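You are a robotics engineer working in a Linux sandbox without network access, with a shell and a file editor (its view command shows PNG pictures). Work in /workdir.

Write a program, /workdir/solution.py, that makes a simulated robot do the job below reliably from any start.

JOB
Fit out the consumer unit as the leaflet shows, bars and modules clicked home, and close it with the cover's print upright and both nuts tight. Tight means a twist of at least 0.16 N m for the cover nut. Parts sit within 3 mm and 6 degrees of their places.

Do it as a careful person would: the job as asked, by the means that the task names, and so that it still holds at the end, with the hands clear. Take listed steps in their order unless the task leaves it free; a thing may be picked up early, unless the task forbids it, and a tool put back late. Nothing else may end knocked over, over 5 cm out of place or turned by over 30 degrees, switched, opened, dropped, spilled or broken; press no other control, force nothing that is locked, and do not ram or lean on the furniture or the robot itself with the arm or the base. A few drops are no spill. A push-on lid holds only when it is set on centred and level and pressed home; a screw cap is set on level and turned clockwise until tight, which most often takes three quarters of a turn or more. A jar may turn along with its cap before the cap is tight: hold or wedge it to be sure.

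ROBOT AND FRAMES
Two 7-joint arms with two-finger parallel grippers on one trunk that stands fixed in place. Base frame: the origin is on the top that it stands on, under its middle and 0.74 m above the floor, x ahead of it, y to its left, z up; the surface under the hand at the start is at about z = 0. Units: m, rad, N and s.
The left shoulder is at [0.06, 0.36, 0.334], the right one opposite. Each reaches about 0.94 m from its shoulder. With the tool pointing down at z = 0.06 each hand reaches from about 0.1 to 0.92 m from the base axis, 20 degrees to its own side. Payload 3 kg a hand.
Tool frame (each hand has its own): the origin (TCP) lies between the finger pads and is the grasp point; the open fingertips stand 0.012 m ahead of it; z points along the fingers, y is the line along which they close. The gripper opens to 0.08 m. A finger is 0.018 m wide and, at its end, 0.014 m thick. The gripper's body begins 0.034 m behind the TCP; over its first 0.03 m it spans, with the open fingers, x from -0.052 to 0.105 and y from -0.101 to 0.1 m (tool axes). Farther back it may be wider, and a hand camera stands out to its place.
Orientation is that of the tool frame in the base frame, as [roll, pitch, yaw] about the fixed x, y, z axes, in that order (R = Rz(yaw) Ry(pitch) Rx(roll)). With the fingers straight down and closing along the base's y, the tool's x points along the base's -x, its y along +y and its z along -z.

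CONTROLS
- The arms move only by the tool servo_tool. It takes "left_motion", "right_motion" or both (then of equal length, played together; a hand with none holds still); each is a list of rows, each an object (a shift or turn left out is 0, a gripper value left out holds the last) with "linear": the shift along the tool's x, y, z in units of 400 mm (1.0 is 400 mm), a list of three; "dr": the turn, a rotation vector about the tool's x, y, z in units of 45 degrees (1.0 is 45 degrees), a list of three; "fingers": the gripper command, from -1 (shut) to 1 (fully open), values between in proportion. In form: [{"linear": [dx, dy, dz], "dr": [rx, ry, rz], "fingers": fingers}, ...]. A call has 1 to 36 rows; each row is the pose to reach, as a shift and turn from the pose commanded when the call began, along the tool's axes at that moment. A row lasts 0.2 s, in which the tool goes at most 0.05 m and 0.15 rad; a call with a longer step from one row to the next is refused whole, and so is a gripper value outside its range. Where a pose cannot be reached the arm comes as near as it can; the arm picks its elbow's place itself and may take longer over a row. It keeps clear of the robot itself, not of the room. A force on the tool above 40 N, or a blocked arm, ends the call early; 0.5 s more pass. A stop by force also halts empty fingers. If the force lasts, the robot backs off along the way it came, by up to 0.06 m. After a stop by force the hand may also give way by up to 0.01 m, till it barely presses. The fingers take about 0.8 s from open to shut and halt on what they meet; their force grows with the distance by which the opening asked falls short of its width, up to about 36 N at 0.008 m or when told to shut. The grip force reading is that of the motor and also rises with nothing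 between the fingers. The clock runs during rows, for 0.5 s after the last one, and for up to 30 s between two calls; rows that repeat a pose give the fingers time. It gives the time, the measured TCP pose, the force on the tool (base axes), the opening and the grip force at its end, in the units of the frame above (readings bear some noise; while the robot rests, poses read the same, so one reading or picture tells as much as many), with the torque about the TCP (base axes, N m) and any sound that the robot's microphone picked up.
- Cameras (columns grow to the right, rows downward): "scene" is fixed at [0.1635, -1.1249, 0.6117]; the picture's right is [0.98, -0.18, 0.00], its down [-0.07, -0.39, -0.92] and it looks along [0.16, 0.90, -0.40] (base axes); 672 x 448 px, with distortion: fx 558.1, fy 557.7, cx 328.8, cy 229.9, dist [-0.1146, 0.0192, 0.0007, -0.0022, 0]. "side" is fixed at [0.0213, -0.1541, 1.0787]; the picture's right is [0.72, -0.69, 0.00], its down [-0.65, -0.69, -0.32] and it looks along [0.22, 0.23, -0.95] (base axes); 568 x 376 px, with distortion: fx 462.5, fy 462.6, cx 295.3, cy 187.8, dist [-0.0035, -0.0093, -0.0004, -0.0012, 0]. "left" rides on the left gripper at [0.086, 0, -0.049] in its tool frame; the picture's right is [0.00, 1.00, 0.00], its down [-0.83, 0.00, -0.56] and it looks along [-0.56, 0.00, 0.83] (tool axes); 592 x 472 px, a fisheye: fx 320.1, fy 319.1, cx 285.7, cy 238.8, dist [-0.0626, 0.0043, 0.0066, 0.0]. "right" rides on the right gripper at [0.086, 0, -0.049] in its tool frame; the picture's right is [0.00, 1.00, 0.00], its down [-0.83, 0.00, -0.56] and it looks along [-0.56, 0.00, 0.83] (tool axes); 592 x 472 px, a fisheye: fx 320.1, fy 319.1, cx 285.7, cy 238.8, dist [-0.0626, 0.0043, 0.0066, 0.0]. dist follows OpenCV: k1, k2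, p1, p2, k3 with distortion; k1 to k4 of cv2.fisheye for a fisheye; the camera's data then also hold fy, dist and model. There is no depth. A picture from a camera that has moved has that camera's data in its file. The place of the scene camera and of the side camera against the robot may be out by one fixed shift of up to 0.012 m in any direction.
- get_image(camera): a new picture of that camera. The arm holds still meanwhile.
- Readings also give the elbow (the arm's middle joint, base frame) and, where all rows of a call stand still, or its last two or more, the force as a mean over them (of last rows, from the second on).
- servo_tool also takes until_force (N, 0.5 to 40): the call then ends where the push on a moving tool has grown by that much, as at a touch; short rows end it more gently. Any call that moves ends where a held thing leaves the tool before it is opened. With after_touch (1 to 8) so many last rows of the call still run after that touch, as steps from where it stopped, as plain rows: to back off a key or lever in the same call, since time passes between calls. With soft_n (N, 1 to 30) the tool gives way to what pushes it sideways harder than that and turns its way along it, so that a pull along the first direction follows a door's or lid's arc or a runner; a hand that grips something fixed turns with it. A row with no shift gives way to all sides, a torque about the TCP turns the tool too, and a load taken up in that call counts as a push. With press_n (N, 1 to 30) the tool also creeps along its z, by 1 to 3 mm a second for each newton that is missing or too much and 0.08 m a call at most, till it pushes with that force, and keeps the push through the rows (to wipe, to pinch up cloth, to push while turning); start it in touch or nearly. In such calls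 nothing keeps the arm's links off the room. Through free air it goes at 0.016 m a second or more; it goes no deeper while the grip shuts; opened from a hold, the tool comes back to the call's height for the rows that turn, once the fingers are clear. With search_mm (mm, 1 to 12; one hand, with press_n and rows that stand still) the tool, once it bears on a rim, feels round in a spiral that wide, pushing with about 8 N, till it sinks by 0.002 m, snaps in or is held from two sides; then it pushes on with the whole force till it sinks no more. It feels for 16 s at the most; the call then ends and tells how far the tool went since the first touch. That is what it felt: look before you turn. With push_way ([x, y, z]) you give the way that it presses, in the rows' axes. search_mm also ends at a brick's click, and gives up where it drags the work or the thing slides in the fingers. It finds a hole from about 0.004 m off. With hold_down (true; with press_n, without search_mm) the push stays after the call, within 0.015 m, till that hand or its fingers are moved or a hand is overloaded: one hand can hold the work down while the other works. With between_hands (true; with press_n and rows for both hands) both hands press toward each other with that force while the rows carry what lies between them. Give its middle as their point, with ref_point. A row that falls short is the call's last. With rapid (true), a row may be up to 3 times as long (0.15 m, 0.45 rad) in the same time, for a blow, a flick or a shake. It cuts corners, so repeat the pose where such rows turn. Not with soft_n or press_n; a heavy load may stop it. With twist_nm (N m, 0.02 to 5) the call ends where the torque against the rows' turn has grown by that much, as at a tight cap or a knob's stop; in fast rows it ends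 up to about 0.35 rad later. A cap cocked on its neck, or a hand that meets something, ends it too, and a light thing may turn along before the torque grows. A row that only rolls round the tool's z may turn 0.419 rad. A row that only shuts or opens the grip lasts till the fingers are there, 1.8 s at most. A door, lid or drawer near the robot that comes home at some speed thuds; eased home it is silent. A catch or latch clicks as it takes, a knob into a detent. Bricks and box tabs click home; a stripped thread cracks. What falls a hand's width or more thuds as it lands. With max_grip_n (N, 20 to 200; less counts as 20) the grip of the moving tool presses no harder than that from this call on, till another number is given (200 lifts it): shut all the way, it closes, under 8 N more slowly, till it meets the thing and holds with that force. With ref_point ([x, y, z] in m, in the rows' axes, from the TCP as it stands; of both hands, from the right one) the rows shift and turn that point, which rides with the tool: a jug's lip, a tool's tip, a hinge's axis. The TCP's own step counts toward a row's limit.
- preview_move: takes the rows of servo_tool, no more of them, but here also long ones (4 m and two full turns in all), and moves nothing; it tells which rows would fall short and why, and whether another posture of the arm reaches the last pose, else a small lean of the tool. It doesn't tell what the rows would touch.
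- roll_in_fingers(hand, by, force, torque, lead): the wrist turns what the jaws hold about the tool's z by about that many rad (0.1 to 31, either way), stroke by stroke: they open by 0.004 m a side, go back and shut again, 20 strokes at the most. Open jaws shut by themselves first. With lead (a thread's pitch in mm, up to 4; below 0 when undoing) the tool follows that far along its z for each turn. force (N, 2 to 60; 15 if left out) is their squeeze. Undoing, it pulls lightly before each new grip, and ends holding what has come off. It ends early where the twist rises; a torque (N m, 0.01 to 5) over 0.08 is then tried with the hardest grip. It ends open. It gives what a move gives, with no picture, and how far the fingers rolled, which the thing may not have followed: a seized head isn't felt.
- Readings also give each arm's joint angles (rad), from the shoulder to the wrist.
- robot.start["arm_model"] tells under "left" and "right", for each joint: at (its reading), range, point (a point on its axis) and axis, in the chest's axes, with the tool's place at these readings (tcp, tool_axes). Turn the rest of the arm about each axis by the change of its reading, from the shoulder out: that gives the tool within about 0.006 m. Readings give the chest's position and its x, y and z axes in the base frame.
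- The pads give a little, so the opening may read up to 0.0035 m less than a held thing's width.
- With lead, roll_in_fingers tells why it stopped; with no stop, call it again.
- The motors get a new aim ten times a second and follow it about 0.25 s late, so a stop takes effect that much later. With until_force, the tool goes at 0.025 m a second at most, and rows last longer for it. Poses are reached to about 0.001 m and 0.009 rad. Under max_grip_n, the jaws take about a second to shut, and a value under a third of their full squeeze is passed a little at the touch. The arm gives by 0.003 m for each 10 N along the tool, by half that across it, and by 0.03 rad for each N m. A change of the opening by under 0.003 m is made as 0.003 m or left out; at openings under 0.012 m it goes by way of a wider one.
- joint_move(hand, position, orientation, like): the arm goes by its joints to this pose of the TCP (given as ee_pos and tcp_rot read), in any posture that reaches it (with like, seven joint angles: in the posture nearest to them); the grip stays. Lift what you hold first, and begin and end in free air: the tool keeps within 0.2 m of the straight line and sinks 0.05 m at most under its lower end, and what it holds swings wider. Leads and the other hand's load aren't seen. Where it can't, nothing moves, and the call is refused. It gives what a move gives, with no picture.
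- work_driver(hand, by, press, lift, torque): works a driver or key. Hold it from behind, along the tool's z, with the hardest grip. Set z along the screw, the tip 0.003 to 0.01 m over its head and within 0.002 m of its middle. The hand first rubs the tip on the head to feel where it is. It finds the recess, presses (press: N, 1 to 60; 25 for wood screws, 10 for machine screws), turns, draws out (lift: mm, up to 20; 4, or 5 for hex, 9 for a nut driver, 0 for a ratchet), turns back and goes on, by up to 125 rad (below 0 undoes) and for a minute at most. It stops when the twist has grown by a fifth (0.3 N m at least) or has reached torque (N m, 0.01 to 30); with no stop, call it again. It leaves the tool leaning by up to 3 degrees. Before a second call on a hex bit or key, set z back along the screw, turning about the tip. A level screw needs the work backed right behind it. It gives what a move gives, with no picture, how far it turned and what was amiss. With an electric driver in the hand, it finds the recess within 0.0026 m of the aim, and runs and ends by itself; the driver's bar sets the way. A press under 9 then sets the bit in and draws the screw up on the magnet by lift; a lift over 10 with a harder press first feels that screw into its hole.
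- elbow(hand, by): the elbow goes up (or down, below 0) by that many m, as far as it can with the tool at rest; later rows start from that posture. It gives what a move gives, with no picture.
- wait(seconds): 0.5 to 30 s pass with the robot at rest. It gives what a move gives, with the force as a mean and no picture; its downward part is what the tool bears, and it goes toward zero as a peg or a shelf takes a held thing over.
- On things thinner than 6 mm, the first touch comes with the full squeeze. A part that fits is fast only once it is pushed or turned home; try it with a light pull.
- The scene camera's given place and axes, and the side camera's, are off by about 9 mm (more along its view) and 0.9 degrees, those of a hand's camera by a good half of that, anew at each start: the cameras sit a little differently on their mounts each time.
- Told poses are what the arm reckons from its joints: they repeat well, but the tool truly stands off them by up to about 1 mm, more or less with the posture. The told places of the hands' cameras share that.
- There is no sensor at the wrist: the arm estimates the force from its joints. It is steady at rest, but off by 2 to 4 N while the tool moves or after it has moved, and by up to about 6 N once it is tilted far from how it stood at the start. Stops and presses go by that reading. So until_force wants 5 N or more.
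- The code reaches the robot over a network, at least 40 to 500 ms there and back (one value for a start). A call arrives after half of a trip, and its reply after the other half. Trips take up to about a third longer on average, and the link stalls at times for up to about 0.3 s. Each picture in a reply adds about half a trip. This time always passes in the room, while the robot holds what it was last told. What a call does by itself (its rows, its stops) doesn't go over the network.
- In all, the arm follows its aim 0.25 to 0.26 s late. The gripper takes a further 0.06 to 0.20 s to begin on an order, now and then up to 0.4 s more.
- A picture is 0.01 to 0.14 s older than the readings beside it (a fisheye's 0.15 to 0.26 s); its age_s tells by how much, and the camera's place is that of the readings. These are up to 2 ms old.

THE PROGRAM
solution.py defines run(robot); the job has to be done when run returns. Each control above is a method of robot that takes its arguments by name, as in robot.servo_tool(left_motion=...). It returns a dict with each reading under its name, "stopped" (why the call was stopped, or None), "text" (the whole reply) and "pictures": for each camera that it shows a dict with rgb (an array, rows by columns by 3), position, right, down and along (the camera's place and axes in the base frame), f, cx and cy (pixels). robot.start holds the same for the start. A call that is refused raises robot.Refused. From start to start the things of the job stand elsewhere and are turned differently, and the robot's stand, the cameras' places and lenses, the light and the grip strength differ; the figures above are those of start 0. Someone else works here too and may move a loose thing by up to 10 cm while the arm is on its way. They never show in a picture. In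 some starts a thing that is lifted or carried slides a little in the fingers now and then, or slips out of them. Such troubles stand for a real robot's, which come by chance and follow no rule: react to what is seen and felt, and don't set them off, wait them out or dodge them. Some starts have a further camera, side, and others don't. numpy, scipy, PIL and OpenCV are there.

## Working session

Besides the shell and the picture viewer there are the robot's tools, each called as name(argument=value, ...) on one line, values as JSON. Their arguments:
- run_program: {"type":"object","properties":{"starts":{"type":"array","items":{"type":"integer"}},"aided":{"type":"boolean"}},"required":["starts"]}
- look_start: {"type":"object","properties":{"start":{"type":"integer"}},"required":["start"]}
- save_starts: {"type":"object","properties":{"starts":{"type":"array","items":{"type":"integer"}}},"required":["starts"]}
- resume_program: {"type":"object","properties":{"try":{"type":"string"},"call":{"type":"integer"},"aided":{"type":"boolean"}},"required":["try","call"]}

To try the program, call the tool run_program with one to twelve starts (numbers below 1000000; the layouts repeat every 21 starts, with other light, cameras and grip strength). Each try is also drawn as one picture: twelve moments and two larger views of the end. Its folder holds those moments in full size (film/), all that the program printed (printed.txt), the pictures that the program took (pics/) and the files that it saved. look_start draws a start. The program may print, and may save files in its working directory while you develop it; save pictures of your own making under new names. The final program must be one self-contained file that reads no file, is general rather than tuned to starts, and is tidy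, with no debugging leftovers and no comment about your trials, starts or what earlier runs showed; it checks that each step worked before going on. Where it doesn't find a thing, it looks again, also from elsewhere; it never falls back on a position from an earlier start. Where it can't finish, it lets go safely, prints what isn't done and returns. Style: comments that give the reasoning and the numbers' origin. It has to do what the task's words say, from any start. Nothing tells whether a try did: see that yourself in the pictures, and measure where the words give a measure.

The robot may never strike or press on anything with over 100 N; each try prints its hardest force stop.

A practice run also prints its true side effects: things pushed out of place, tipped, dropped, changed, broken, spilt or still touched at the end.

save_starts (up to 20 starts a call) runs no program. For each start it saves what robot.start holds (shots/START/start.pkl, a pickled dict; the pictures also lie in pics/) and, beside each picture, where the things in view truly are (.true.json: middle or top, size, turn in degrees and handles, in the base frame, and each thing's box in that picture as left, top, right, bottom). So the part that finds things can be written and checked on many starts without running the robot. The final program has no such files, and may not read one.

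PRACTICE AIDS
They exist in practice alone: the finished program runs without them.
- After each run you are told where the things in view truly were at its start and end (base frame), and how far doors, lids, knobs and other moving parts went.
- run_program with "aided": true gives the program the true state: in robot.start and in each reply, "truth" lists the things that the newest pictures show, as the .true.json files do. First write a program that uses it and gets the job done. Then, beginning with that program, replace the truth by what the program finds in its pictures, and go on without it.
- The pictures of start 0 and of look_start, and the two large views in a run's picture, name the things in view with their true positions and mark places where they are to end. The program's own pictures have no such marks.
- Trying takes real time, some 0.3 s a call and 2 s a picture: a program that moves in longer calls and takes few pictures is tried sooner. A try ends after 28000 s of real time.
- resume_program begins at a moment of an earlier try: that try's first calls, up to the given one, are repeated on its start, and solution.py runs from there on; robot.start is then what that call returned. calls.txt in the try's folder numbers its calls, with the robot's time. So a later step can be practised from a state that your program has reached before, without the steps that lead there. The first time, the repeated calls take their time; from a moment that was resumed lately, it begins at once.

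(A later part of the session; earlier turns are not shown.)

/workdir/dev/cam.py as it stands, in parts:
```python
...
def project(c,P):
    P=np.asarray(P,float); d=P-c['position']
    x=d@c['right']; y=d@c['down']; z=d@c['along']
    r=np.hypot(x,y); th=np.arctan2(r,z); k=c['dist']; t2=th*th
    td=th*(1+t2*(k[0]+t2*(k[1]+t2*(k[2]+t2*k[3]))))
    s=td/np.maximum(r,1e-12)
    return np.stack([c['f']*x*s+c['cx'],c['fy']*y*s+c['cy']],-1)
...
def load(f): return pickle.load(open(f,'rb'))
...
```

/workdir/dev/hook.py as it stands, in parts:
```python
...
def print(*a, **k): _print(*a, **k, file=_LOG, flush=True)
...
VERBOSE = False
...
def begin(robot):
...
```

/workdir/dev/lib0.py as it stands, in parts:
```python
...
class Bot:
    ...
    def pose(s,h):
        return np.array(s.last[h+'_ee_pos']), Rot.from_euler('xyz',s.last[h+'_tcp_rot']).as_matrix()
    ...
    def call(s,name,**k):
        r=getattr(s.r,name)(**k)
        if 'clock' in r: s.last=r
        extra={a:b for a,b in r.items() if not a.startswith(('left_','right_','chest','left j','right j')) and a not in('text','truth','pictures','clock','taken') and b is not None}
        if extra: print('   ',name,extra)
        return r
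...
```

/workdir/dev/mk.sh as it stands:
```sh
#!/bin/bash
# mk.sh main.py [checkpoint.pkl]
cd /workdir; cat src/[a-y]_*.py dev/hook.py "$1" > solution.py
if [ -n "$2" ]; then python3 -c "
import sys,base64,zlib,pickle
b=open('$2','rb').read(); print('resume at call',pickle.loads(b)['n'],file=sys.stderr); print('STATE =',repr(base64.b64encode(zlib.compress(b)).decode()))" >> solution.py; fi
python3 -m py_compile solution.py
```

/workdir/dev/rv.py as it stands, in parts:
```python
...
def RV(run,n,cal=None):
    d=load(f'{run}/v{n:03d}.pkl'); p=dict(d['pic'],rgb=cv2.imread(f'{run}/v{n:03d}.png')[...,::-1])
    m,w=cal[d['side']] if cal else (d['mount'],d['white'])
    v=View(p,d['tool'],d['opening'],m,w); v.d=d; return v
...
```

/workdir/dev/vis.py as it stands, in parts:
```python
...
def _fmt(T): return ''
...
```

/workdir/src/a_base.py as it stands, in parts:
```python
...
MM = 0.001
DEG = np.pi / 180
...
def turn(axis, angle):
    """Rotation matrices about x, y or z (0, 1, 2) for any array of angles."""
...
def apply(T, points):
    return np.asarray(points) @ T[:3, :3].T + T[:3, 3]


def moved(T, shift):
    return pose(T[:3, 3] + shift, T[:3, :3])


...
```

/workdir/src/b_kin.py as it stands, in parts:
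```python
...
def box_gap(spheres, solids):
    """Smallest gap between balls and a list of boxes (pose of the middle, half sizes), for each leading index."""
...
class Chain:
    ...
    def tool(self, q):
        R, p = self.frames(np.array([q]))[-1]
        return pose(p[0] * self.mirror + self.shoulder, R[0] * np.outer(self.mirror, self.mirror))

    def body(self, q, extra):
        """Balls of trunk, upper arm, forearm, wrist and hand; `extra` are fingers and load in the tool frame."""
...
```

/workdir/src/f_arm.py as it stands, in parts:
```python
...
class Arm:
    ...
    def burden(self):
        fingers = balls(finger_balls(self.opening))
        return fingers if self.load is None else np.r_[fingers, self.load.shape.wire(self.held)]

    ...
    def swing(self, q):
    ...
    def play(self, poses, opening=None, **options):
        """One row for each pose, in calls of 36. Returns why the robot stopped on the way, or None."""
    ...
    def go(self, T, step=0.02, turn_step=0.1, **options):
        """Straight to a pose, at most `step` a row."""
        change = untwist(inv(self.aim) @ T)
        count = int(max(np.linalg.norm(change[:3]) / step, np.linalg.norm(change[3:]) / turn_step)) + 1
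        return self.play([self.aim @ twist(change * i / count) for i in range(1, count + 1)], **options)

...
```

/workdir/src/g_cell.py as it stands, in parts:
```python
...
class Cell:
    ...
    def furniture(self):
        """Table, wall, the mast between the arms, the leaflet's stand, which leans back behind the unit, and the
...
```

```bash
cd /workdir && cat dev/rv.py && ls runs/036_start5 | grep -v '^v[0-9]' && sed -n '868,876p' runs/036_start5/calls.txt | cut -c1-400 && sed -n '128,136p' runs/036_start6/calls.txt | cut -c1-400; grep -n 'joint' runs/036_start5/log.txt runs/036_start6/log.txt | head; python3 dev/t51.py
```

```text
exec(open("/workdir/dev/vis.py").read())
def RV(run,n,cal=None):
    d=load(f'{run}/v{n:03d}.pkl'); p=dict(d['pic'],rgb=cv2.imread(f'{run}/v{n:03d}.png')[...,::-1])
    m,w=cal[d['side']] if cal else (d['mount'],d['white'])
    v=View(p,d['tool'],d['opening'],m,w); v.d=d; return v
def R(k): return sorted(glob.glob(f'/workdir/runs/{k:03d}_*'))[0]
class FakeRobot:
    start=load('/workdir/shots/0/start.pkl')
def fake_cell(unit):
    c=Cell(FakeRobot()); c.unit=unit; return c
LAY=load('/workdir/dev/lay.pkl')
SURV={0:'runs/010_start0',**{s:f'runs/011_start{s}' for s in (1,3,4,5,6,7,8,9,10,12,17)}}
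def survey_views(s):
    cal=load(SURV[s]+'/cal.pkl'); return cal['unit'],[RV(SURV[s],n,cal) for n in list(range(6,12))+list(range(17,23))]
calls.txt
ck_0.pkl
ck_1.pkl
ck_10.pkl
ck_11.pkl
ck_12.pkl
ck_13.pkl
ck_14.pkl
ck_15.pkl
ck_16.pkl
ck_17.pkl
ck_18.pkl
ck_2.pkl
ck_3.pkl
ck_4.pkl
ck_5.pkl
ck_6.pkl
ck_7.pkl
ck_8.pkl
ck_9.pkl
ck_survey.pkl
film
film.png
log.txt
pics
printed.txt
solution.py
868 1412.3 s servo_tool
869 1414.7 s servo_tool
870 1415.9 s servo_tool
871 1417.7 s servo_tool
872 1419.4 s joint_move
873 1420.5 s wait
874 1421.6 s wait
875 1423.8 s joint_move
876 1424.9 s wait
128 280.0 s servo_tool
129 283.3 s joint_move
130 286.3 s joint_move
131 290.1 s joint_move
132 292.0 s joint_move
133 294.1 s joint_move
134 295.8 s wait
135 297.2 s wait
136 299.9 s joint_move
runs/036_start5/log.txt:345:   [1419] joint r 552.2 -255.9 133.7 F 0 -2 -1 w18.7  the force on the tool passed its limit at 53 N (the readings are from 
runs/036_start6/log.txt:28:   [294] joint r 505.9 -127.2 122.0 F 0 0 2 w80.1  the force on the tool passed its limit at 58 N (the readings are from 
leg [-0.087  0.283 -0.009  2.347  0.005  0.51  -0.52 ] [ 0.5806  0.1379  0.042   2.3557 -0.0546  0.7778 -0.3635]
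   [ 573. -410.  113.] -156 0 [159, 115, 57]
   [ 571. -348.  121.] -150 1 [172, 94, 19]
   [ 561. -288.  129.] -144 2 [179, 100, 23]
   [ 544. -231.  137.] -138 4 [194, 116, 25]
   [ 520. -176.  146.] -133 5 [214, 138, 44]
   [ 490. -126.  154.] -127 6 [238, 166, 68]
   [455. -81. 163.] -121 8 [267, 199, 97]
leg [ 0.5806  0.1379  0.042   2.3557 -0.0546  0.7778 -0.3635] [ 0.9199  0.1144  0.      2.4116 -0.      0.6156 -0.1261]
   [455. -81. 163.] -121 8 [267, 199, 97]
   [442. -60. 163.] -121 6 [278, 213, 110]
   [427. -40. 163.] -121 5 [290, 228, 123]
   [412. -20. 164.] -121 4 [303, 244, 136]
   [396.  -1. 164.] -120 3 [316, 260, 151]
   [378.  17. 165.] -120 1 [330, 277, 166]
   [360.  34. 165.] -120 0 [343, 294, 182]
```

```bash
cd /workdir && ls shots/5 shots/5/pics && python3 -c "
import json
d=json.load(open('shots/5/pics/000_scene.true.json'))
print(type(d)); 
for t in (d if isinstance(d,list) else d.get('things',d)): 
    s=str(t)
    if 'leaf' in s or 'stand' in s or 'sheet' in s: print(s)
"
```

```text
shots/5:
pics
start.pkl

shots/5/pics:
000_left.json
000_left.png
000_left.true.json
000_right.json
000_right.png
000_right.true.json
000_scene.json
000_scene.png
000_scene.true.json
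000_side.json
000_side.png
000_side.true.json
<class 'dict'>
```

```bash
cd /workdir && python3 -c "
import cv2,numpy as np
a=[cv2.imread(f'shots/{s}/pics/000_scene.png') for s in (5,6)]
print([x.shape for x in a])
a=[cv2.resize(x,(1008,672),interpolation=cv2.INTER_CUBIC) for x in a]
cv2.imwrite('view/a.png',np.vstack(a))
"; python3 -c "
import json
d=json.load(open('/workdir/shots/5/pics/000_scene.true.json')); print(d.keys())
print(str(d)[:1500])"
```

```text
[(448, 672, 3), (448, 672, 3)]
dict_keys(['time_s', 'things'])
{'time_s': 0.0, 'things': [{'name': 'cable inlet', 'centre': [0.231, -0.102, 0.012], 'size': [0.031, 0.014, 0.024], 'yaw': -75.0, 'tilt': 0, 'foot_top_z': [0.0, 0.024], 'box': [356, 260, 363, 273]}, {'name': 'cable inlet', 'centre': [0.238, -0.186, 0.012], 'size': [0.031, 0.014, 0.024], 'yaw': -95.0, 'tilt': 0, 'foot_top_z': [0.0, 0.024], 'box': [354, 271, 360, 283]}, {'name': 'comb busbar', 'centre': [0.485, -0.37, 0.015], 'size': [0.124, 0.008, 0.021], 'yaw': -90.0, 'tilt': 0, 'foot_top_z': [0.005, 0.026], 'box': [453, 303, 460, 337]}, {'name': 'consumer unit cover', 'centre': [0.378, 0.26, 0.028], 'size': [0.29, 0.18, 0.056], 'yaw': -89.0, 'tilt': 0, 'foot_top_z': [0.0, 0.056], 'box': [396, 210, 462, 251]}, {'name': 'neutral bar', 'centre': [0.174, 0.113, 0.011], 'size': [0.086, 0.014, 0.022], 'yaw': -67.0, 'tilt': 0, 'foot_top_z': [0.0, 0.022], 'box': [351, 233, 361, 249]}, {'name': 'earth bar', 'centre': [0.225, 0.254, 0.011], 'size': [0.086, 0.014, 0.022], 'yaw': -84.0, 'tilt': 0, 'foot_top_z': [0.0, 0.022], 'box': [378, 222, 384, 236]}, {'name': 'red main switch', 'centre': [0.377, -0.443, 0.037], 'size': [0.036, 0.082, 0.073], 'yaw': -91.0, 'tilt': 0, 'foot_top_z': [0.0, 0.073], 'box': [374, 299, 420, 340]}, {'name': 'yellow trip switch', 'centre':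 [0.375, -0.313, 0.037], 'size': [0.036, 0.082, 0.073], 'yaw': -94.0, 'tilt': 0, 'foot_top_z': [0.0, 0.073], 'box': [384, 275, 427, 302]}, {'name': 'purple marked breaker', 'centre': [0.265, -0.448, 0.037], 'size': [0.018, 0
```

View /workdir/view/a.png

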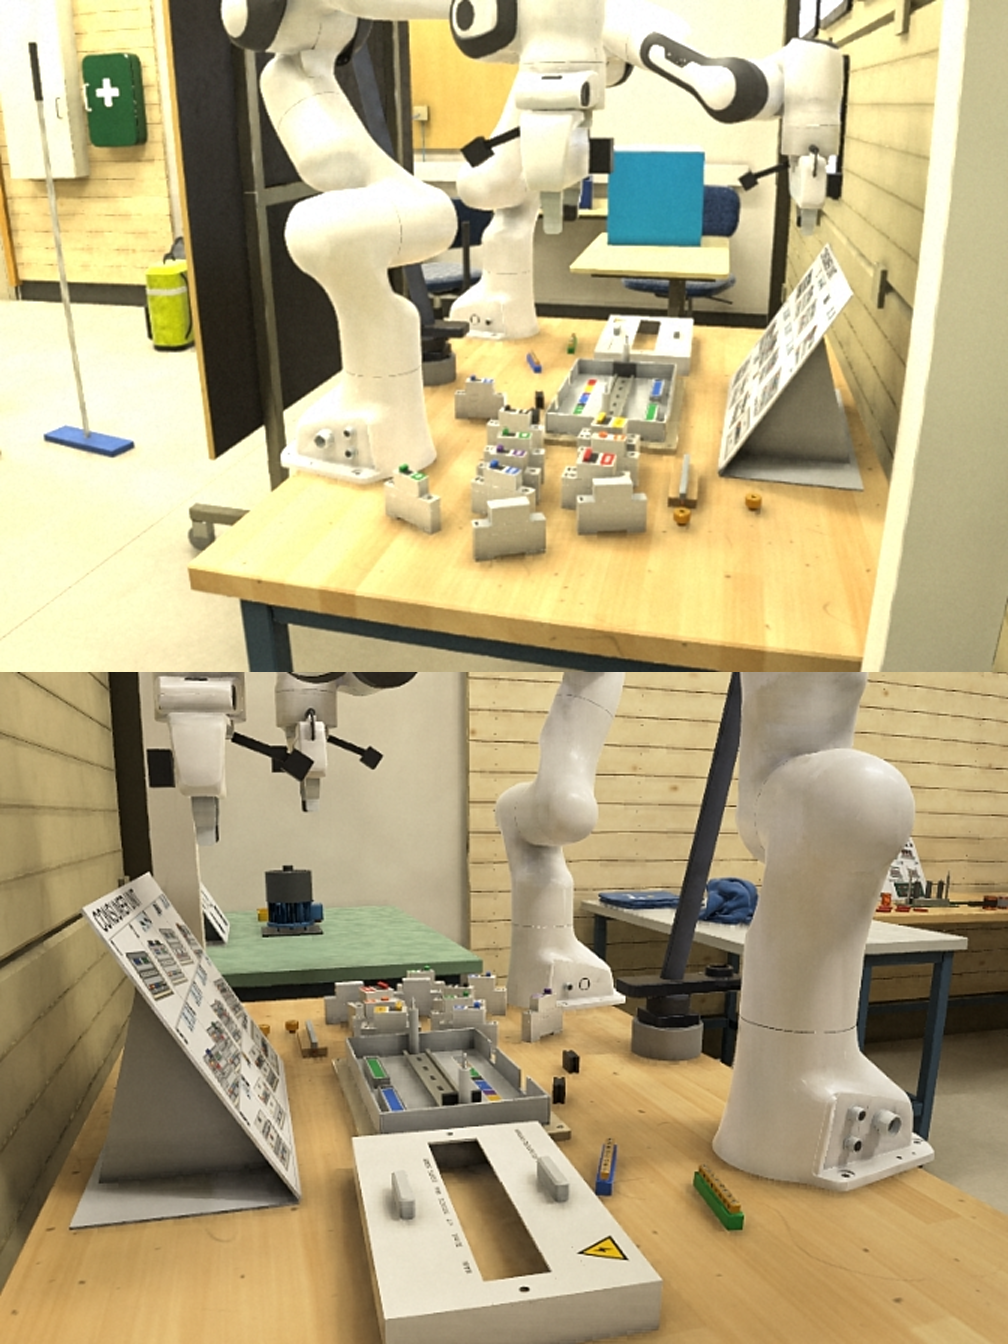

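```bash
cd /workdir && cat runs/036_start5/printed.txt | head -20; sed -n 340,352p runs/036_start5/log.txt | cut -c1-600; sed -n 22,34p runs/036_start6/log.txt | cut -c1-600
cat > dev/m3.py <<'E'
def run(robot):
    global VERBOSE
    cell = begin(robot); VERBOSE = 2
    a = cell.right
    cell.call('wait', seconds=0.5); a.aim = a.tool
    print(a.q, _fmt(a.tool))
    q1 = np.array([0.5806, 0.1379, 0.042, 2.3557, -0.0546, 0.7778, -0.3635])
    poses = [a.chain.tool(q) for q in np.linspace(a.q, q1, 36)]
    a.play(poses, until_force=8)
    print(a.q, _fmt(a.tool), a.force, a.torque)
    for c in ('scene', 'side', 'right'):
        try: robot.get_image(camera=c)
        except Exception as e: print(e)
E
dev/mk.sh dev/m3.py runs/036_start5/ck_17.pkl
```

```text
done
   placed 0.87 -1.2 -0.1 0.6 0 -4 -0
== checkpoint 17 after call 861 clock 1402 cpu 199
STEP 18 nut
   choice right cost 12 q [-0.1  0.3 -0.   2.3 -0.   0.5 -0.5] [ 573.  -409.9   22.5] yaw -156.0 tilt 0.0 
   v89   sight nut 0.94 0.1 -0.3 0.0 -0 0 -0
   [1419] joint r 552.2 -255.9 133.7 F 0 -2 -1 w18.7  the force on the tool passed its limit at 53 N (the readings are from 
nut: stopped (right hand): the force on the tool passed its limit at 53 N (the readings are from after the stop); the commanded pose is now the measured one
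   v90   held nut 0.93 -0.1 0.1 -0.1 -0 -0 -0
   slid nut 0.94 -0.2 0.2 0.0 -0 -4 -0
   unit 0.99 -0.2 -0.4 -0.1 -0 -0 -0
   v91   held nut 0.98 0.0 0.1 0.1 -0 -0 -0
   slid nut 0.97 -0.1 0.1 0.2 -0 -3 -0
   unit 0.99 -0.1 -0.3 0.0 0 -0 0
== checkpoint 0 after call 117 clock 253 cpu 81
STEP 1 earth
   v27   sight earth 1.00 -0.5 0.2 -0.0 -0 -0 -1
   tow left [185.6 410.7  36.7] yaw -176.2 tilt 50.0 -> [229.9 302.9  36.7] yaw -131.2 tilt 50.0 
   [272] servo l 185.7 411.0 36.8 F 2 1 0 w0.0  touch
   choice right cost 55 q [0.8 0.8 0.6 1.9 0.2 0.3 2. ] [210.8 325.3  19.4] yaw 123.5 tilt 30.0 
   [294] joint r 505.9 -127.2 122.0 F 0 0 2 w80.1  the force on the tool passed its limit at 58 N (the readings are from 
earth: stopped (right hand): the force on the tool passed its limit at 58 N (the readings are from after the stop); the commanded pose is now the measured one
   choice right cost 55 q [0.8 0.8 0.6 1.9 0.2 0.3 2. ] [210.8 325.3  19.4] yaw 123.5 tilt 30.0 
   v28   sight earth 0.88 -7.7 -0.6 0.0 0 -0 -94
   v29   sight earth 0.98 -5.8 -0.0 0.0 -0 -0 5
   tow left [218.  307.9  36.9] yaw 103.4 tilt 45.0 -> [229.4 189.   36.9] yaw 73.4 tilt 45.0 
   [334] servo l 218.1 307.9 37.0 F 3 1 2 w0.0  touchresume at call 861
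```

resume_program(try="036_start5", call=871, aided=true)

```text
start 5: the program ran to its end; ended at 1434 s after 5 calls; force stops 0; side effects: cu nut is still touched; picture: runs/037_start5/film.png
truly, at the start (base frame, m): cable inlet middle [0.231, -0.102, 0.012], turned -75.0 degrees; cable inlet middle [0.238, -0.186, 0.012], turned -95.0 degrees; comb busbar middle [0.485, -0.37, 0.015], turned -90.0 degrees; consumer unit cover middle [0.378, 0.26, 0.028], turned -89.0 degrees; neutral bar middle [0.174, 0.113, 0.011], turned -67.0 degrees; earth bar middle [0.225, 0.254, 0.011], turned -84.0 degrees; red main switch middle [0.377, -0.443, 0.037], turned -91.0 degrees; yellow trip switch middle [0.375, -0.313, 0.037], turned -94.0 degrees; purple marked breaker middle [0.265, -0.448, 0.037], turned -92.0 degrees; blue marked breaker middle [0.15, -0.178, 0.037], turned -85.0 degrees; blue marked breaker middle [0.27, -0.499, 0.037], turned -105.0 degrees; black marked breaker middle [0.238, -0.301, 0.037], turned -93.0 degrees; green marked breaker middle [0.165, -0.538, 0.037], turned -116.0 degrees; green marked breaker middle [0.258, -0.39, 0.037], turned -85.0 degrees; stair timer module middle [0.383, -0.368, 0.035], turned -93.0 degrees; blank module middle [0.405, -0.503, 0.033], turned -72.0 degrees
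truly, at the end (base frame, m): cable inlet middle [0.271, -0.04, 0.033], turned -90.0 degrees; cable inlet middle [0.271, -0.16, 0.033], turned -90.0 degrees; comb busbar middle [0.323, -0.1, 0.067], turned 90.0 degrees; consumer unit cover middle [0.36, -0.1, 0.073], turned -90.0 degrees; red main switch middle [0.36, -0.001, 0.059], turned -90.0 degrees; yellow trip switch middle [0.36, -0.037, 0.059], turned -90.0 degrees; purple marked breaker middle [0.36, -0.064, 0.059], turned -90.0 degrees; blue marked breaker middle [0.36, -0.082, 0.059], turned -90.0 degrees; blue marked breaker middle [0.36, -0.1, 0.059], turned -90.0 degrees; black marked breaker middle [0.36, -0.118, 0.059], turned -90.0 degrees; green marked breaker middle [0.36, -0.154, 0.059], turned -90.0 degrees; green marked breaker middle [0.36, -0.136, 0.059], turned -90.0 degrees; stair timer module middle [0.36, -0.172, 0.057], turned -90.0 degrees; blank module middle [0.36, -0.19, 0.055], turned -90.0 degrees; blank module middle [0.36, -0.208, 0.055], turned -90.0 degrees; cover nut middle [0.454, -0.083, 0.149], turned -82.0 degrees
```

```bash
cd /workdir && cat runs/037_start5/log.txt; cat runs/036_start5/calls.txt | sed -n 860,880p
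```

```text
[-0.091  0.283 -0.003  2.349  0.002  0.508 -0.517] [ 572.6 -409.2  112.4] yaw -156.0 tilt 0.0
   [1434] servo r 455.3 -81.6 163.2 F 1 -1 0 w18.7  
[ 0.305  0.147  0.314  2.353 -0.105  0.785 -0.33 ] [455.3 -81.6 163.2] yaw -120.9 tilt 7.8 [ 1.4 -0.8  0.3] [0.07 0.12 0.01]
860 1402.3 s wait
861 1402.4 s get_image
862 1407.2 s joint_move
863 1408.4 s servo_tool
864 1409.4 s wait
865 1409.5 s get_image
866 1409.7 s preview_move
867 1410.9 s servo_tool
868 1412.3 s servo_tool
869 1414.7 s servo_tool
870 1415.9 s servo_tool
871 1417.7 s servo_tool
872 1419.4 s joint_move
873 1420.5 s wait
874 1421.6 s wait
875 1423.8 s joint_move
876 1424.9 s wait
877 1424.9 s get_image
878 1426.0 s preview_move
879 1426.7 s servo_tool
880 1427.7 s servo_tool
```

```bash
cd /workdir && cat > dev/m3.py <<'E'
def run(robot):
    global VERBOSE
    cell = begin(robot); VERBOSE = 2
    a = cell.right
    cell.call('wait', seconds=0.5); a.aim = a.tool
    q0 = a.q.copy()
    q1 = np.array([0.5806, 0.1379, 0.042, 2.3557, -0.0546, 0.7778, -0.3635])
    def sw(q):
        try: a.swing(q)
        except Trouble as t: print('T', str(t)[:80])
        print(a.q)
    sw(q1)
    for f in (0.5, 0.33, 0.25, 0.17, 0.1):
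        a.go(a.chain.tool(q0 + f * (q1 - q0)), step=0.01)
        for c in ('scene', 'side'): robot.get_image(camera=c)
        T = a.aim
        a.go(moved(T, (0.06, 0, 0)), step=0.003, until_force=6)
        b = a.chain.body(a.q[None], a.burden())
        print('model gap', [round(box_gap(k, [cell.furniture()[4]])[0] * 1000) for k in b[2:]], _fmt(a.tool), a.force, a.torque)
        a.go(T, step=0.01)
E
dev/mk.sh dev/m3.py runs/036_start5/ck_17.pkl
```

```text
resume at call 861
```

resume_program(try="036_start5", call=871, aided=true)

```text
start 5: the program ran to its end; ended at 1461 s after 27 calls; force stops 0; side effects: cu nut is still touched; picture: runs/038_start5/film.png
truly, at the start (base frame, m): cable inlet middle [0.231, -0.102, 0.012], turned -75.0 degrees; cable inlet middle [0.238, -0.186, 0.012], turned -95.0 degrees; comb busbar middle [0.485, -0.37, 0.015], turned -90.0 degrees; consumer unit cover middle [0.378, 0.26, 0.028], turned -89.0 degrees; neutral bar middle [0.174, 0.113, 0.011], turned -67.0 degrees; earth bar middle [0.225, 0.254, 0.011], turned -84.0 degrees; red main switch middle [0.377, -0.443, 0.037], turned -91.0 degrees; yellow trip switch middle [0.375, -0.313, 0.037], turned -94.0 degrees; purple marked breaker middle [0.265, -0.448, 0.037], turned -92.0 degrees; blue marked breaker middle [0.15, -0.178, 0.037], turned -85.0 degrees; blue marked breaker middle [0.27, -0.499, 0.037], turned -105.0 degrees; black marked breaker middle [0.238, -0.301, 0.037], turned -93.0 degrees; green marked breaker middle [0.165, -0.538, 0.037], turned -116.0 degrees; green marked breaker middle [0.258, -0.39, 0.037], turned -85.0 degrees; stair timer module middle [0.383, -0.368, 0.035], turned -93.0 degrees; blank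 module middle [0.405, -0.503, 0.033], turned -72.0 degrees
truly, at the end (base frame, m): cable inlet middle [0.271, -0.04, 0.033], turned -90.0 degrees; cable inlet middle [0.271, -0.16, 0.033], turned -90.0 degrees; consumer unit cover middle [0.36, -0.1, 0.073], turned -90.0 degrees; red main switch middle [0.36, -0.001, 0.059], turned -90.0 degrees; yellow trip switch middle [0.36, -0.037, 0.059], turned -90.0 degrees; purple marked breaker middle [0.36, -0.064, 0.059], turned -90.0 degrees; blue marked breaker middle [0.36, -0.082, 0.059], turned -90.0 degrees; blue marked breaker middle [0.36, -0.1, 0.059], turned -90.0 degrees; black marked breaker middle [0.36, -0.118, 0.059], turned -90.0 degrees; green marked breaker middle [0.36, -0.154, 0.059], turned -90.0 degrees; green marked breaker middle [0.36, -0.136, 0.059], turned -90.0 degrees; stair timer module middle [0.36, -0.172, 0.057], turned -90.0 degrees; blank module middle [0.36, -0.19, 0.055], turned -90.0 degrees; blank module middle [0.36, -0.208, 0.055], turned -90.0 degrees; cover nut middle [0.572, -0.371, 0.103], turned -113.0 degrees; cover nut middle [0.36, -0.233, 0.092], turned -29.0 degrees
```

```bash
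cd /workdir && cat runs/038_start5/log.txt; ls runs/038_start5/pics
```

```text
   [1421] joint r 454.7 -80.9 163.0 F 1 1 1 w18.7  
[ 0.576  0.14   0.045  2.353 -0.052  0.782 -0.361]
   [1425] servo r 542.9 -229.9 136.3 F 1 0 1 w18.7  
   [1427] servo r 557.6 -229.4 137.4 F 1 0 -1 w18.7  touch
model gap [183, 104, 13] [ 557.6 -229.4  137.4] yaw -138.4 tilt 3.8 [ 0.7 -0.5 -0.6] [0.14 0.22 0.06]
   [1428] servo r 543.4 -230.7 136.6 F 2 0 0 w18.7  
   [1430] servo r 560.4 -289.2 128.2 F 1 1 0 w18.7  
   [1434] servo r 605.2 -289.2 128.5 F 2 0 2 w18.7  touch
model gap [143, 64, -11] [ 605.2 -289.2  128.5] yaw -144.1 tilt 2.2 [ 1.5 -0.2  1.8] [-0.02  0.12 -0.02]
   [1436] servo r 560.9 -288.2 128.2 F 1 0 0 w18.7  
   [1437] servo r 565.8 -317.3 123.9 F 0 0 0 w18.7  
   [1442] servo r 626.6 -316.7 124.5 F -1 -1 2 w18.7  
model gap [124, 45, -29] [ 626.6 -316.7  124.5] yaw -147.3 tilt 1.9 [-1.1 -1.   1.6] [ 0.01 -0.04 -0.13]
   [1444] servo r 566.4 -317.0 124.2 F 3 -1 0 w18.7  
   [1446] servo r 570.1 -345.8 120.0 F 2 0 0 w18.7  
   [1450] servo r 630.1 -346.2 119.9 F 1 0 0 w18.7  
model gap [116, 44, -17] [ 630.1 -346.2  119.9] yaw -149.9 tilt 1.6 [ 1.1  0.2 -0.4] [-0.14  0.13  0.05]
   [1452] servo r 569.7 -345.6 120.4 F 3 0 1 w18.7  
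   [1454] servo r 571.7 -371.1 117.2 F 2 0 -1 w18.7  
   [1459] servo r 631.8 -371.7 116.3 F -1 0 0 w18.7  
model gap [111, 53, 9] [ 631.8 -371.7  116.3] yaw -152.5 tilt 0.9 [-0.9  0.4 -0.1] [-0.07  0.03  0.  ]
   [1461] servo r 572.2 -371.0 116.8 F 1 -1 0 w18.7  
935_scene.json
935_scene.png
936_side.json
936_side.png
940_scene.json
940_scene.png
941_side.json
941_side.png
945_scene.json
945_scene.png
946_side.json
946_side.png
950_scene.json
950_scene.png
951_side.json
951_side.png
955_scene.json
955_scene.png
956_side.json
956_side.png
```

```bash
cd /workdir && python3 -c "
import cv2,numpy as np
a=cv2.imread('runs/038_start5/pics/935_scene.png')[100:340,380:620]
b=cv2.imread('runs/038_start5/pics/936_side.png'); print(b.shape)
a=cv2.resize(a,(800,800),interpolation=cv2.INTER_CUBIC); b=cv2.resize(b,(int(800*b.shape[1]/b.shape[0]),800),interpolation=cv2.INTER_CUBIC)
cv2.imwrite('view/a.png',np.hstack([a,b]))
"; cat src/i_grasp.py
```

```text
(376, 568, 3)


# ---------------------------------------------------------------- choosing a grasp

RELEASE = 5 * MM  # how much wider than a thing the jaws open to let go of it in a tight place
DIP = 9  # degrees by which the comb goes in aslant


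class Grasp:
    """The tool's pose G in a thing's frame, the thing's width there and the opening to come with."""

    def __init__(self, cost, G, width, opening, seats=False, held=None):
        self.cost, self.G, self.width, self.opening = cost, G, width, opening
        self.seats = seats  # the thing may go home in this grasp, if there is room for the hand
        self.held = inv(G) if held is None else held


def from_above(cost, point, yaw, lean, width, opening, seats=True, skew=0):
    """A grasp given in mm and degrees. Jaws that close askew turn the thing into line."""
    G, aligned = (pose(np.array(point) * MM, downward(angle * DEG, lean * DEG)) for angle in (yaw + skew, yaw))
    return Grasp(cost, G, width * MM, opening * MM, seats, inv(aligned))


def grasps(kind):
    """Ways to hold a thing, the plainest first. The odd ones serve only to move it out of a corner."""
    found = []
    for yaw, lean in itertools.product((0, 180), (0, 15, -15, 30, -30, 45, -45, 60, -60)):
        cost = 0.6 * abs(lean)
        aside = np.sin(lean * DEG) * (1 if yaw else -1)  # how far the hand leans over to the thing's right
        drop = 12 * np.cos(lean * DEG) + 9 * abs(aside)  # the fingers' lowest corner below the TCP
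        if kind in MODULES:
            # By the nose, 3 mm above the shoulders, with the fingers clear of the neighbour on the left.
            wide = kind in ('red', 'yellow')
            x = 3 * (not wide) + 7 * aside
            found.append(from_above(cost, (x, 0, SHOULDER + 3 + drop), yaw, lean, 45, 58, -0.1 < aside < 0.6))
            if abs(lean) > 40:
                found.append(from_above(cost + 5, (np.sign(aside) * (8 + 9 * wide), 0, SHOULDER + 2 + drop), yaw, lean, 45, 58, False))
            width = 35.6 if wide else 17.6
            found += [from_above(40 + cost + 0.3 * abs(y), (0, y, z), yaw + 90, lean, width, width + 12, False)
                      for y, z in ((0, 58), (15, 58), (-15, 58), (30, 38), (-30, 38))]
        elif kind in BARS and abs(lean) <= 30:
            # Low on the plastic, or by the brass where the hand must stay high. Off the middle a bar would droop.
            found += [from_above(cost, (0, 0, 4.5 + drop), yaw, lean, 14, 28), from_above(cost + 20, (0, 0, 15.5 + drop), yaw, lean, 8, 22)]
        elif kind == 'inlet':
            for skew in (0, 25, -25):
                found += [from_above(cost + abs(skew), (0, 0, 12 + drop), yaw, lean, 13.6, 28 + 0.5 * abs(skew),
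                                skew == 0 and abs(lean) <= 30, skew),
                          from_above(cost + 15 + 1.5 * abs(skew), (0, 0, 12 + drop), yaw + 90, lean, 30.4, 46, False, 0.6 * skew)]
        elif kind == 'comb' and lean == 0:
            # Near one end and by the top 7 mm, so that the far end dips when the hand is upright.
            found += [from_above(0, (end * 38, 0, 26), yaw, end * DIP * (1 if yaw else -1), 8, 24) for end in (-1, 1)]
        elif kind == 'cover' and abs(lean) <= 30:
            found += [from_above(cost, (0, y, COVER_TOP + 2.5 + drop), yaw, lean, 12, 30) for y in (-60, 60)]
        elif kind == 'nut' and abs(lean) <= 30:
            found += [from_above(cost, (0, 0, 10.5 + drop), yaw + swing, lean, 19.5, 34, lean == 0) for swing in range(0, 180, 30)]
    return sorted(found, key=lambda g: g.cost)


def hand_gap(poses, opening, solids):
    poses = np.array(poses)
    return box_gap(carry_balls(poses[:, :3, :3], poses[:, :3, 3], balls(HAND_BALLS + finger_balls(opening))), solids)


def access(arm, T, opening, solids, load, margin=0.002, straight=False, own=()):
    """The best way down to the tool pose T and up again: (cost, posture above, pose above), or None.

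    `load` are points of what the hand brings or takes, in the tool frame, and `own` its boxes as it lies.
    A `straight` way is upright.
    """
    def load_gap(P):
        return box_gap(carry_balls(P[None, :3, :3], P[None, :3, 3], load), solids)[0]

    def cramped(P):
        return hand_gap([P], opening, solids) < margin or (own and hand_gap([P], opening, own) < 0.0005)

    fingers, sunk = balls(finger_balls(opening)), min(load_gap(T), 0)
    if cramped(T) or (own and arm.has_failed_at(T)):
        return None
    outward = (T[:3, 3] - arm.chain.shoulder) * [1, 1, 0]
    ways = [UP] if straight else [UP, UP - 0.7 * T[:3, 2], UP - 4 * T[:3, 2], UP + 0.6 * outward / np.linalg.norm(outward)]
    options, tried = arm.ranked(T, fingers, low=True), []
    for cost, start in options:
        # From a much twisted posture the servo swings the elbow back, and the tool strays meanwhile.
        twisted = abs(start[2]) + abs(wrap(start[4], np.pi)) > 1.6
        if twisted or len(tried) > 3 or any(np.abs(start - q).max() < 0.3 for q in tried):
            continue
        tried.append(start)
        for way in ways:
            q = start
            if any(cramped(moved(T, way / way[2] * rise)) for rise in (0.0075, 0.0225)):
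                continue
            for rise in np.arange(0.015, 0.25, 0.015):
                above = moved(T, way / way[2] * rise)
                q = arm.chain.follow(q, above)
                if arm.spare(q[None], fingers, low=True)[0] < 0 or cramped(above) or load_gap(above) < sunk - 0.001:
                    break
                if rise > 0.055 and arm.spare(q[None], np.r_[fingers, load])[0] > 0.002:
                    return cost + 5 * (way is not UP), q, above
    return None


class Choice:
    """An arm and a grasp for a thing, with the way to it."""

    def __init__(self, cost, arm, grasp, way):
        self.cost, self.arm, self.grasp, self.posture, self.above = cost, arm, grasp, way[1], way[2]


def twins(kind, T):
    """The poses in which a thing looks and works the same."""
    count = {'nut': 12, 'neutral': 2, 'earth': 2, 'inlet': 2, 'comb': 2}.get(kind, 1)
    return [T @ flat(0, 0, 2 * np.pi * i / count) for i in range(count)]


def delivery(arm, thing, held, width, goals, margin=-0.0005):
    """The best way to bring a held thing down to one of some goals: (cost, posture above, pose above, goal), or None."""
    solids, load = arm.cell.solids(without=thing), thing.shape.wire(held)
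    ways = []
    for goal in goals:
        way = access(arm, goal @ inv(held), width, solids, np.zeros((1, 4)), margin, straight=True)
        if way and hand_gap([goal @ inv(held)], width + RELEASE, solids) > margin:
            q, above = way[1:]
            for _ in range(10):
                if arm.spare(q[None], np.r_[balls(finger_balls(width)), load])[0] > 0.002:
                    ways.append((way[0], q, above, goal))
                    break
                above = raised(above, 0.015)
                q = arm.chain.follow(q, above)
    return min(ways, key=lambda w: w[0], default=None)


def choose(cell, thing, T, goal=None, limit=np.inf):
    """The best grasp on a thing at T; with a goal, one in which it can also go home there."""
    solids, own, best = cell.solids(without=thing), thing.shape.solids(T), None
    for grasp in grasps(thing.kind):
        if grasp.cost > (best.cost if best else limit) - 8:
            break
        for arm in cell.arms if goal is None or grasp.seats else ():
            way = access(arm, T @ grasp.G, grasp.opening, solids, thing.shape.wire(grasp.held), own=own)
            home = way and (goal is None and (0,) or delivery(arm, thing, grasp.held, grasp.width, twins(thing.kind, goal)))
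            if home:
                cost = grasp.cost + way[0] + home[0] + 20 * np.linalg.norm(T[:2, 3] - arm.chain.shoulder[:2])
                if cost < (best.cost if best else limit):
                    best = Choice(cost, arm, grasp, way)
    return best


def arcs(T, ahead):
    """Ways for a bar to glide along its own length (`ahead` is 1 or -1) while it turns, as lists of poses."""
    for length, bend in itertools.product(np.arange(0.03, 0.2, 0.03), np.arange(-75, 76, 15) * DEG):
        count = int(length / 0.01)
        half = flat(0, 0, bend / count / 2)
        if abs(bend) < length / 0.07:  # in a tighter curve the end would be dragged sideways
            yield list(itertools.accumulate([half @ pose((ahead * 0.01, 0, 0)) @ half] * count, np.matmul, initial=T))


def fingerholds(cell, bar, ahead, solids):
    """Ways to set the shut fingertips on a bar's front end, best first: (cost, arm, tool pose on the bar, way down)."""
    found = []
    for yaw, lean in itertools.product(range(0, 360, 15), (55, 50, 45, 35, 20, -20, -30, -40)):
        # The fingertips' lower edge is 9 mm off the tool's axis and 12 mm ahead of the TCP.
        G = pose((ahead * 0.03, 0, 0.022), downward(yaw * DEG, lean * DEG)) @ pose((0.009 * np.sign(lean), 0, -0.012))
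        hand = apply(bar.T @ G, balls(HAND_BALLS)[:, :3])
        if min(np.linalg.norm(hand[:, :2] - arm.chain.shoulder[:2], axis=1).min() for arm in cell.arms) < 0.105:
            continue
        for arm in cell.arms:
            way = access(arm, bar.T @ G, SHUT, solids, np.zeros((1, 4)), 0.004)
            if way:
                found.append((way[0] + 0.3 * abs(lean) + 0.3 * abs(yaw % 180 - 90), arm, G, way))
    return sorted(found, key=lambda hold: hold[0])


def glide_plans(cell, bar, goal):
    """A bar that lies across the way to an arm's base leaves no room for the hand's long side. Fingertips on its
    top can tow it elsewhere; only along its length, or it would topple.

    Yields (arm, the tool's pose on the bar, way down, the bar's poses), the most promising first.
    """
    solids, outline = cell.solids(without=bar), bar.shape.wire(WORLD)[::3]
    bases = np.array([arm.chain.shoulder[:2] for arm in cell.arms])
    ends = []
    for ahead in (-1, 1):
        holds = fingerholds(cell, bar, ahead, solids)
        for path in arcs(bar.T, ahead):
            poses = np.array(path)
            points = carry_balls(poses[:, :3, :3], poses[:, :3, 3], outline)
            room = np.minimum(box_gap(points, solids[1:]), np.linalg.norm(points[..., None, :2] - bases, axis=-1).min(axis=(1, 2)) - 0.075)
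            inside = [cv2.pointPolygonTest(cell.table, tuple(map(float, T[:2, 3])), True) for T in (path[0], path[-1])]
            if room.min() > min(room[0] - 0.001, 0.008) and inside[1] > min(inside[0], 0.02):
                sides = apply(path[-1], [(0, -0.1, 0), (0, 0.1, 0), (0, 0, 0)])[:, None, :2]  # the hand will reach so far
                merit = min(np.linalg.norm(sides - bases, axis=-1).min(), 0.15) + 0.5 * min(room[-1], 0.03) - 0.0005 * len(path)
                ends.append((merit, path, holds))
    for target in (goal, None):
        for _, path, holds in sorted(ends, key=lambda end: -end[0]):
            tows = (hold for hold in holds if hand_gap(path @ hold[2], SHUT, solids).min() > 0.004
                    and all(hold[1].clear_along(hold[3][1], [hold[3][2], *(path @ hold[2])], SHUT)))
            tow = next(tows, None)
            if tow and (target is None or choose(cell, bar, path[-1], target, limit=65)):
                yield tow[1:] + (path,)
```

View /workdir/view/a.png

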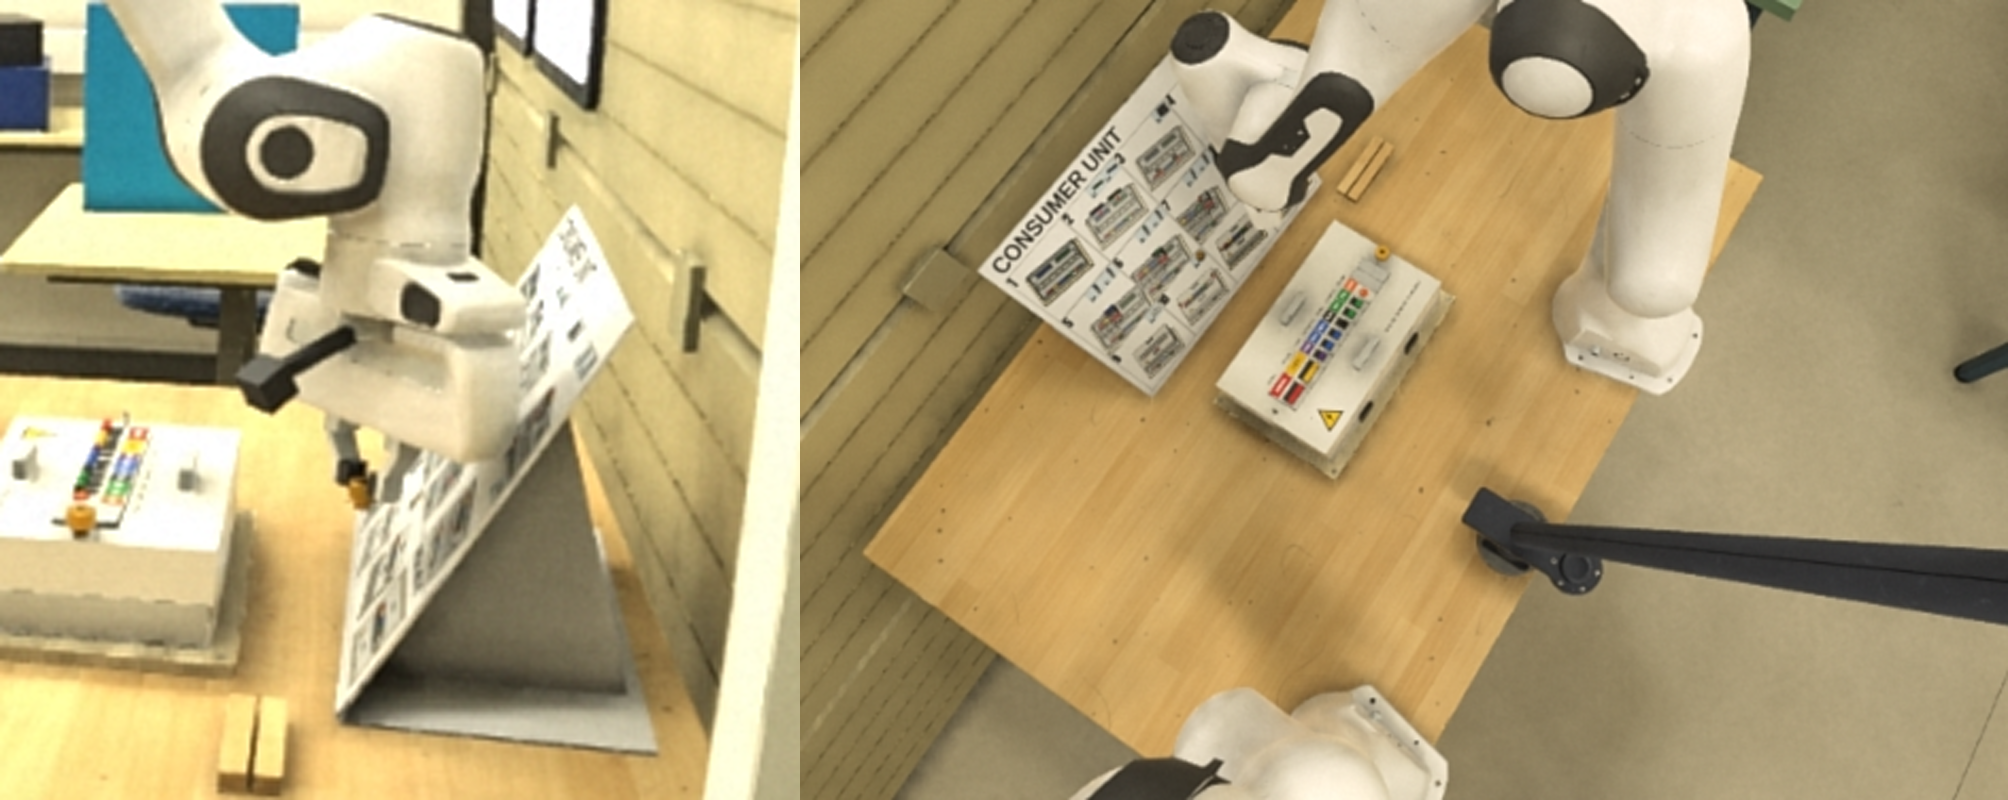

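```bash
cd /workdir && cat > dev/t52.py <<'E'
exec(open("dev/rv.py").read())
# plane sweep: for hand views that see the leaflet, find foot x and lean that make the rectified pictures agree
import sys
for run in sys.argv[1:]:
    vs=[]
    last=RV(run,40); unit=last.d['unit']; cal={}
    for n in range(22,90):
        d=load(f'{run}/v{n:03d}.pkl'); cal[d['side']]=(d['mount'],d['white'])
    if len(cal)<2: continue
    S,Tt=np.meshgrid(np.arange(240,-240,-1.)*MM,np.arange(360,-20,-1.)*MM)
    def rect(v,x,lean):
        P=apply(pose((x,unit[1,3],0),turn(1,lean*DEG)),np.stack([0*S,S,Tt],-1).reshape(-1,3))
        u=v.project(P).reshape(*S.shape,2).astype(np.float32)
        ok=(u[...,0]>3)&(u[...,0]<v.rgb.shape[1]-3)&(u[...,1]>3)&(u[...,1]<v.rgb.shape[0]*0.6)
        return cv2.remap(v.rgb.astype(np.float32),u[...,0],u[...,1],cv2.INTER_LINEAR),ok
    inner=(abs(S)<0.19)&(Tt>0.01)&(Tt<0.3)
    for n in range(0,90):
        v=RV(run,n,cal); im,ok=rect(v,0.53,34)
        if (ok&inner).sum()>0.3*inner.sum(): vs.append(((ok&inner).mean(),n,v))
    vs=sorted(vs,key=lambda a:-a[0])[:8]; print(run,[n for _,n,_ in vs])
    def score(x,lean):
        R=[rect(v,x,lean) for *_,v in vs]; G=[(cv2.GaussianBlur(i.mean(2),(0,0),2)-cv2.GaussianBlur(i.mean(2),(0,0),10),o&inner) for i,o in R]
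        return np.mean([np.corrcoef(a[o&p],b[o&p])[0,1] for (a,o),(b,p) in itertools.combinations(G,2) if (o&p).sum()>5000])
    from scipy.optimize import minimize
    best=max(((score(x,l),x,l) for x in (0.51,0.52,0.53,0.54) for l in (28,31,34,37)))
    r=minimize(lambda p:-score(p[0]/1000,p[1]),(best[1]*1000,best[2]),method='Nelder-Mead',options=dict(xatol=0.2,fatol=1e-3,initial_simplex=np.array([best[1]*1000,best[2]])+np.array([(0,0),(4,0),(0,1.5)])))
    print(best,r.x,r.fun)
    ims=[rect(v,r.x[0]/1000,r.x[1])[0][...,::-1] for *_,v in vs[:6]]
    cv2.imwrite('view/a.png',np.vstack([np.hstack(ims[:3]),np.hstack(ims[3:6])]))
E
python3 dev/t52.py runs/036_start3 runs/036_start6 runs/036_start5
```

```text
Traceback (most recent call last):
  File "/workdir/dev/t52.py", line 8, in <module>
    d=load(f'{run}/v{n:03d}.pkl'); cal[d['side']]=(d['mount'],d['white'])
  File "<string>", line 8, in load
FileNotFoundError: [Errno 2] No such file or directory: 'runs/036_start3/v089.pkl'
```

View /workdir/view/a.png

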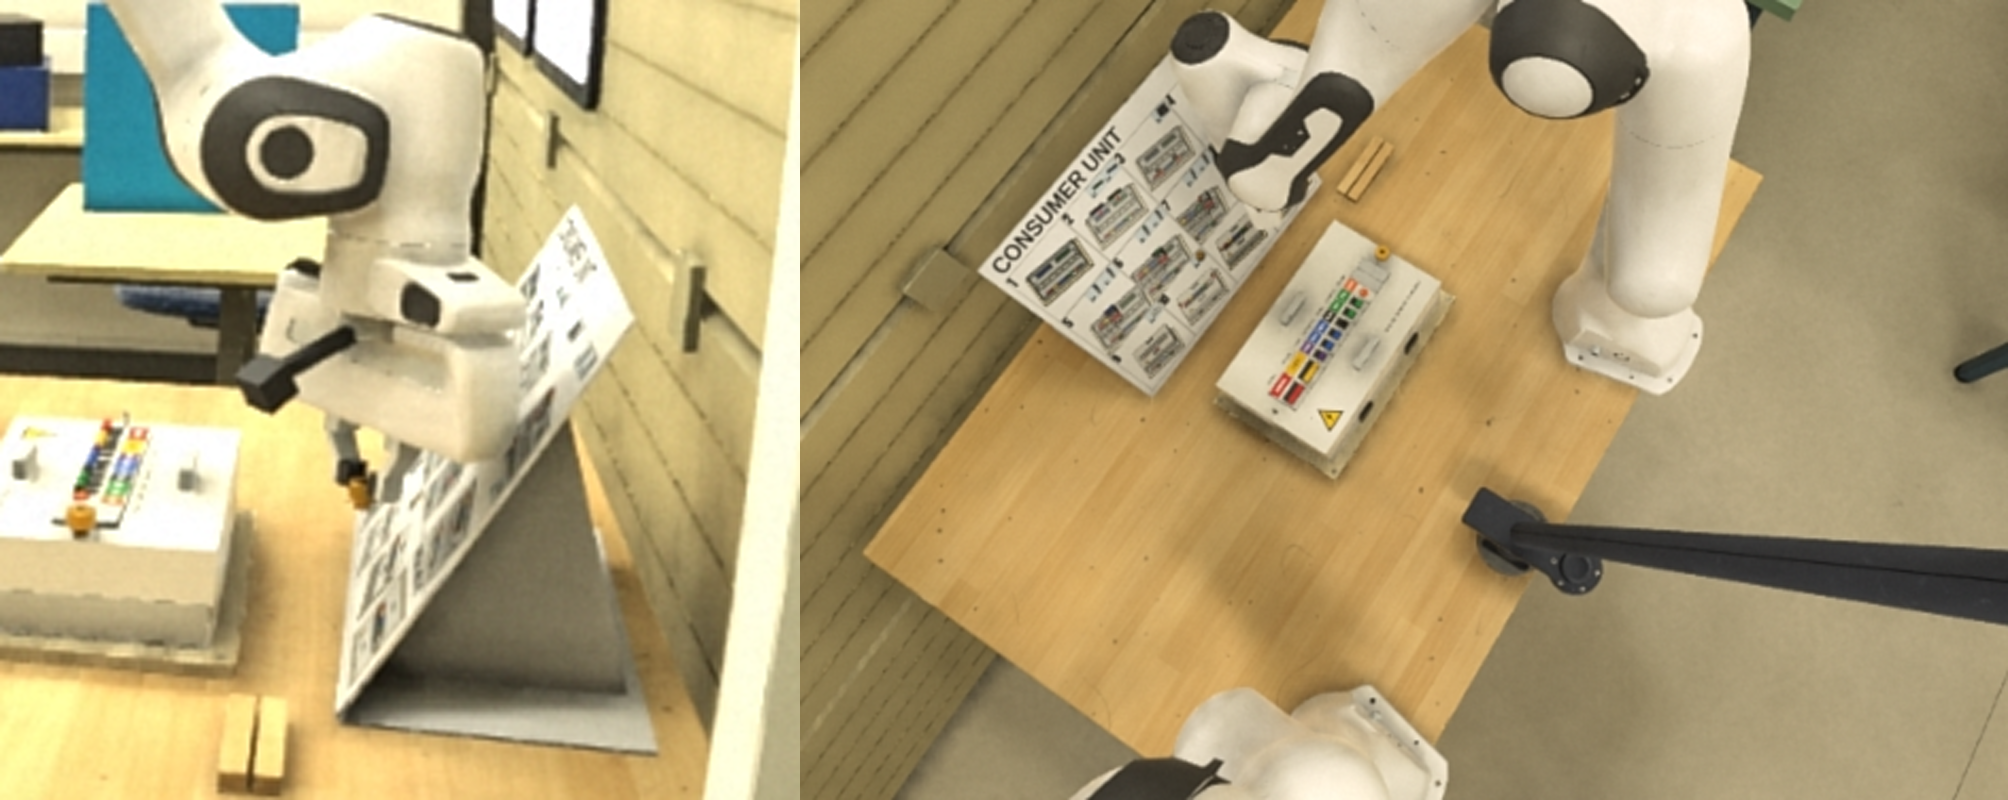

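```bash
cd /workdir && sed -i 's/,90)/,80)/g' dev/t52.py && timeout 550 python3 dev/t52.py runs/036_start3 runs/036_start6 runs/036_start5 && python3 -c "
import cv2; a=cv2.imread('view/a.png'); cv2.imwrite('view/a.png',cv2.resize(a,None,fx=0.9,fy=0.9,interpolation=cv2.INTER_AREA))"
```

```text
runs/036_start3 []
(np.float64(nan), 0.51, 28) [510.  28.] nan
numpy/_core/fromnumeric.py:3860: RuntimeWarning: Mean of empty slice.
  return _methods._mean(a, axis=axis, dtype=dtype,
numpy/_core/_methods.py:144: RuntimeWarning: invalid value encountered in scalar divide
  ret = ret.dtype.type(ret / rcount)
Traceback (most recent call last):
  File "/workdir/dev/t52.py", line 29, in <module>
    cv2.imwrite('view/a.png',np.vstack([np.hstack(ims[:3]),np.hstack(ims[3:6])]))
                                        ~~~~~~~~~^^^^^^^^^
ValueError: need at least one array to concatenate
```

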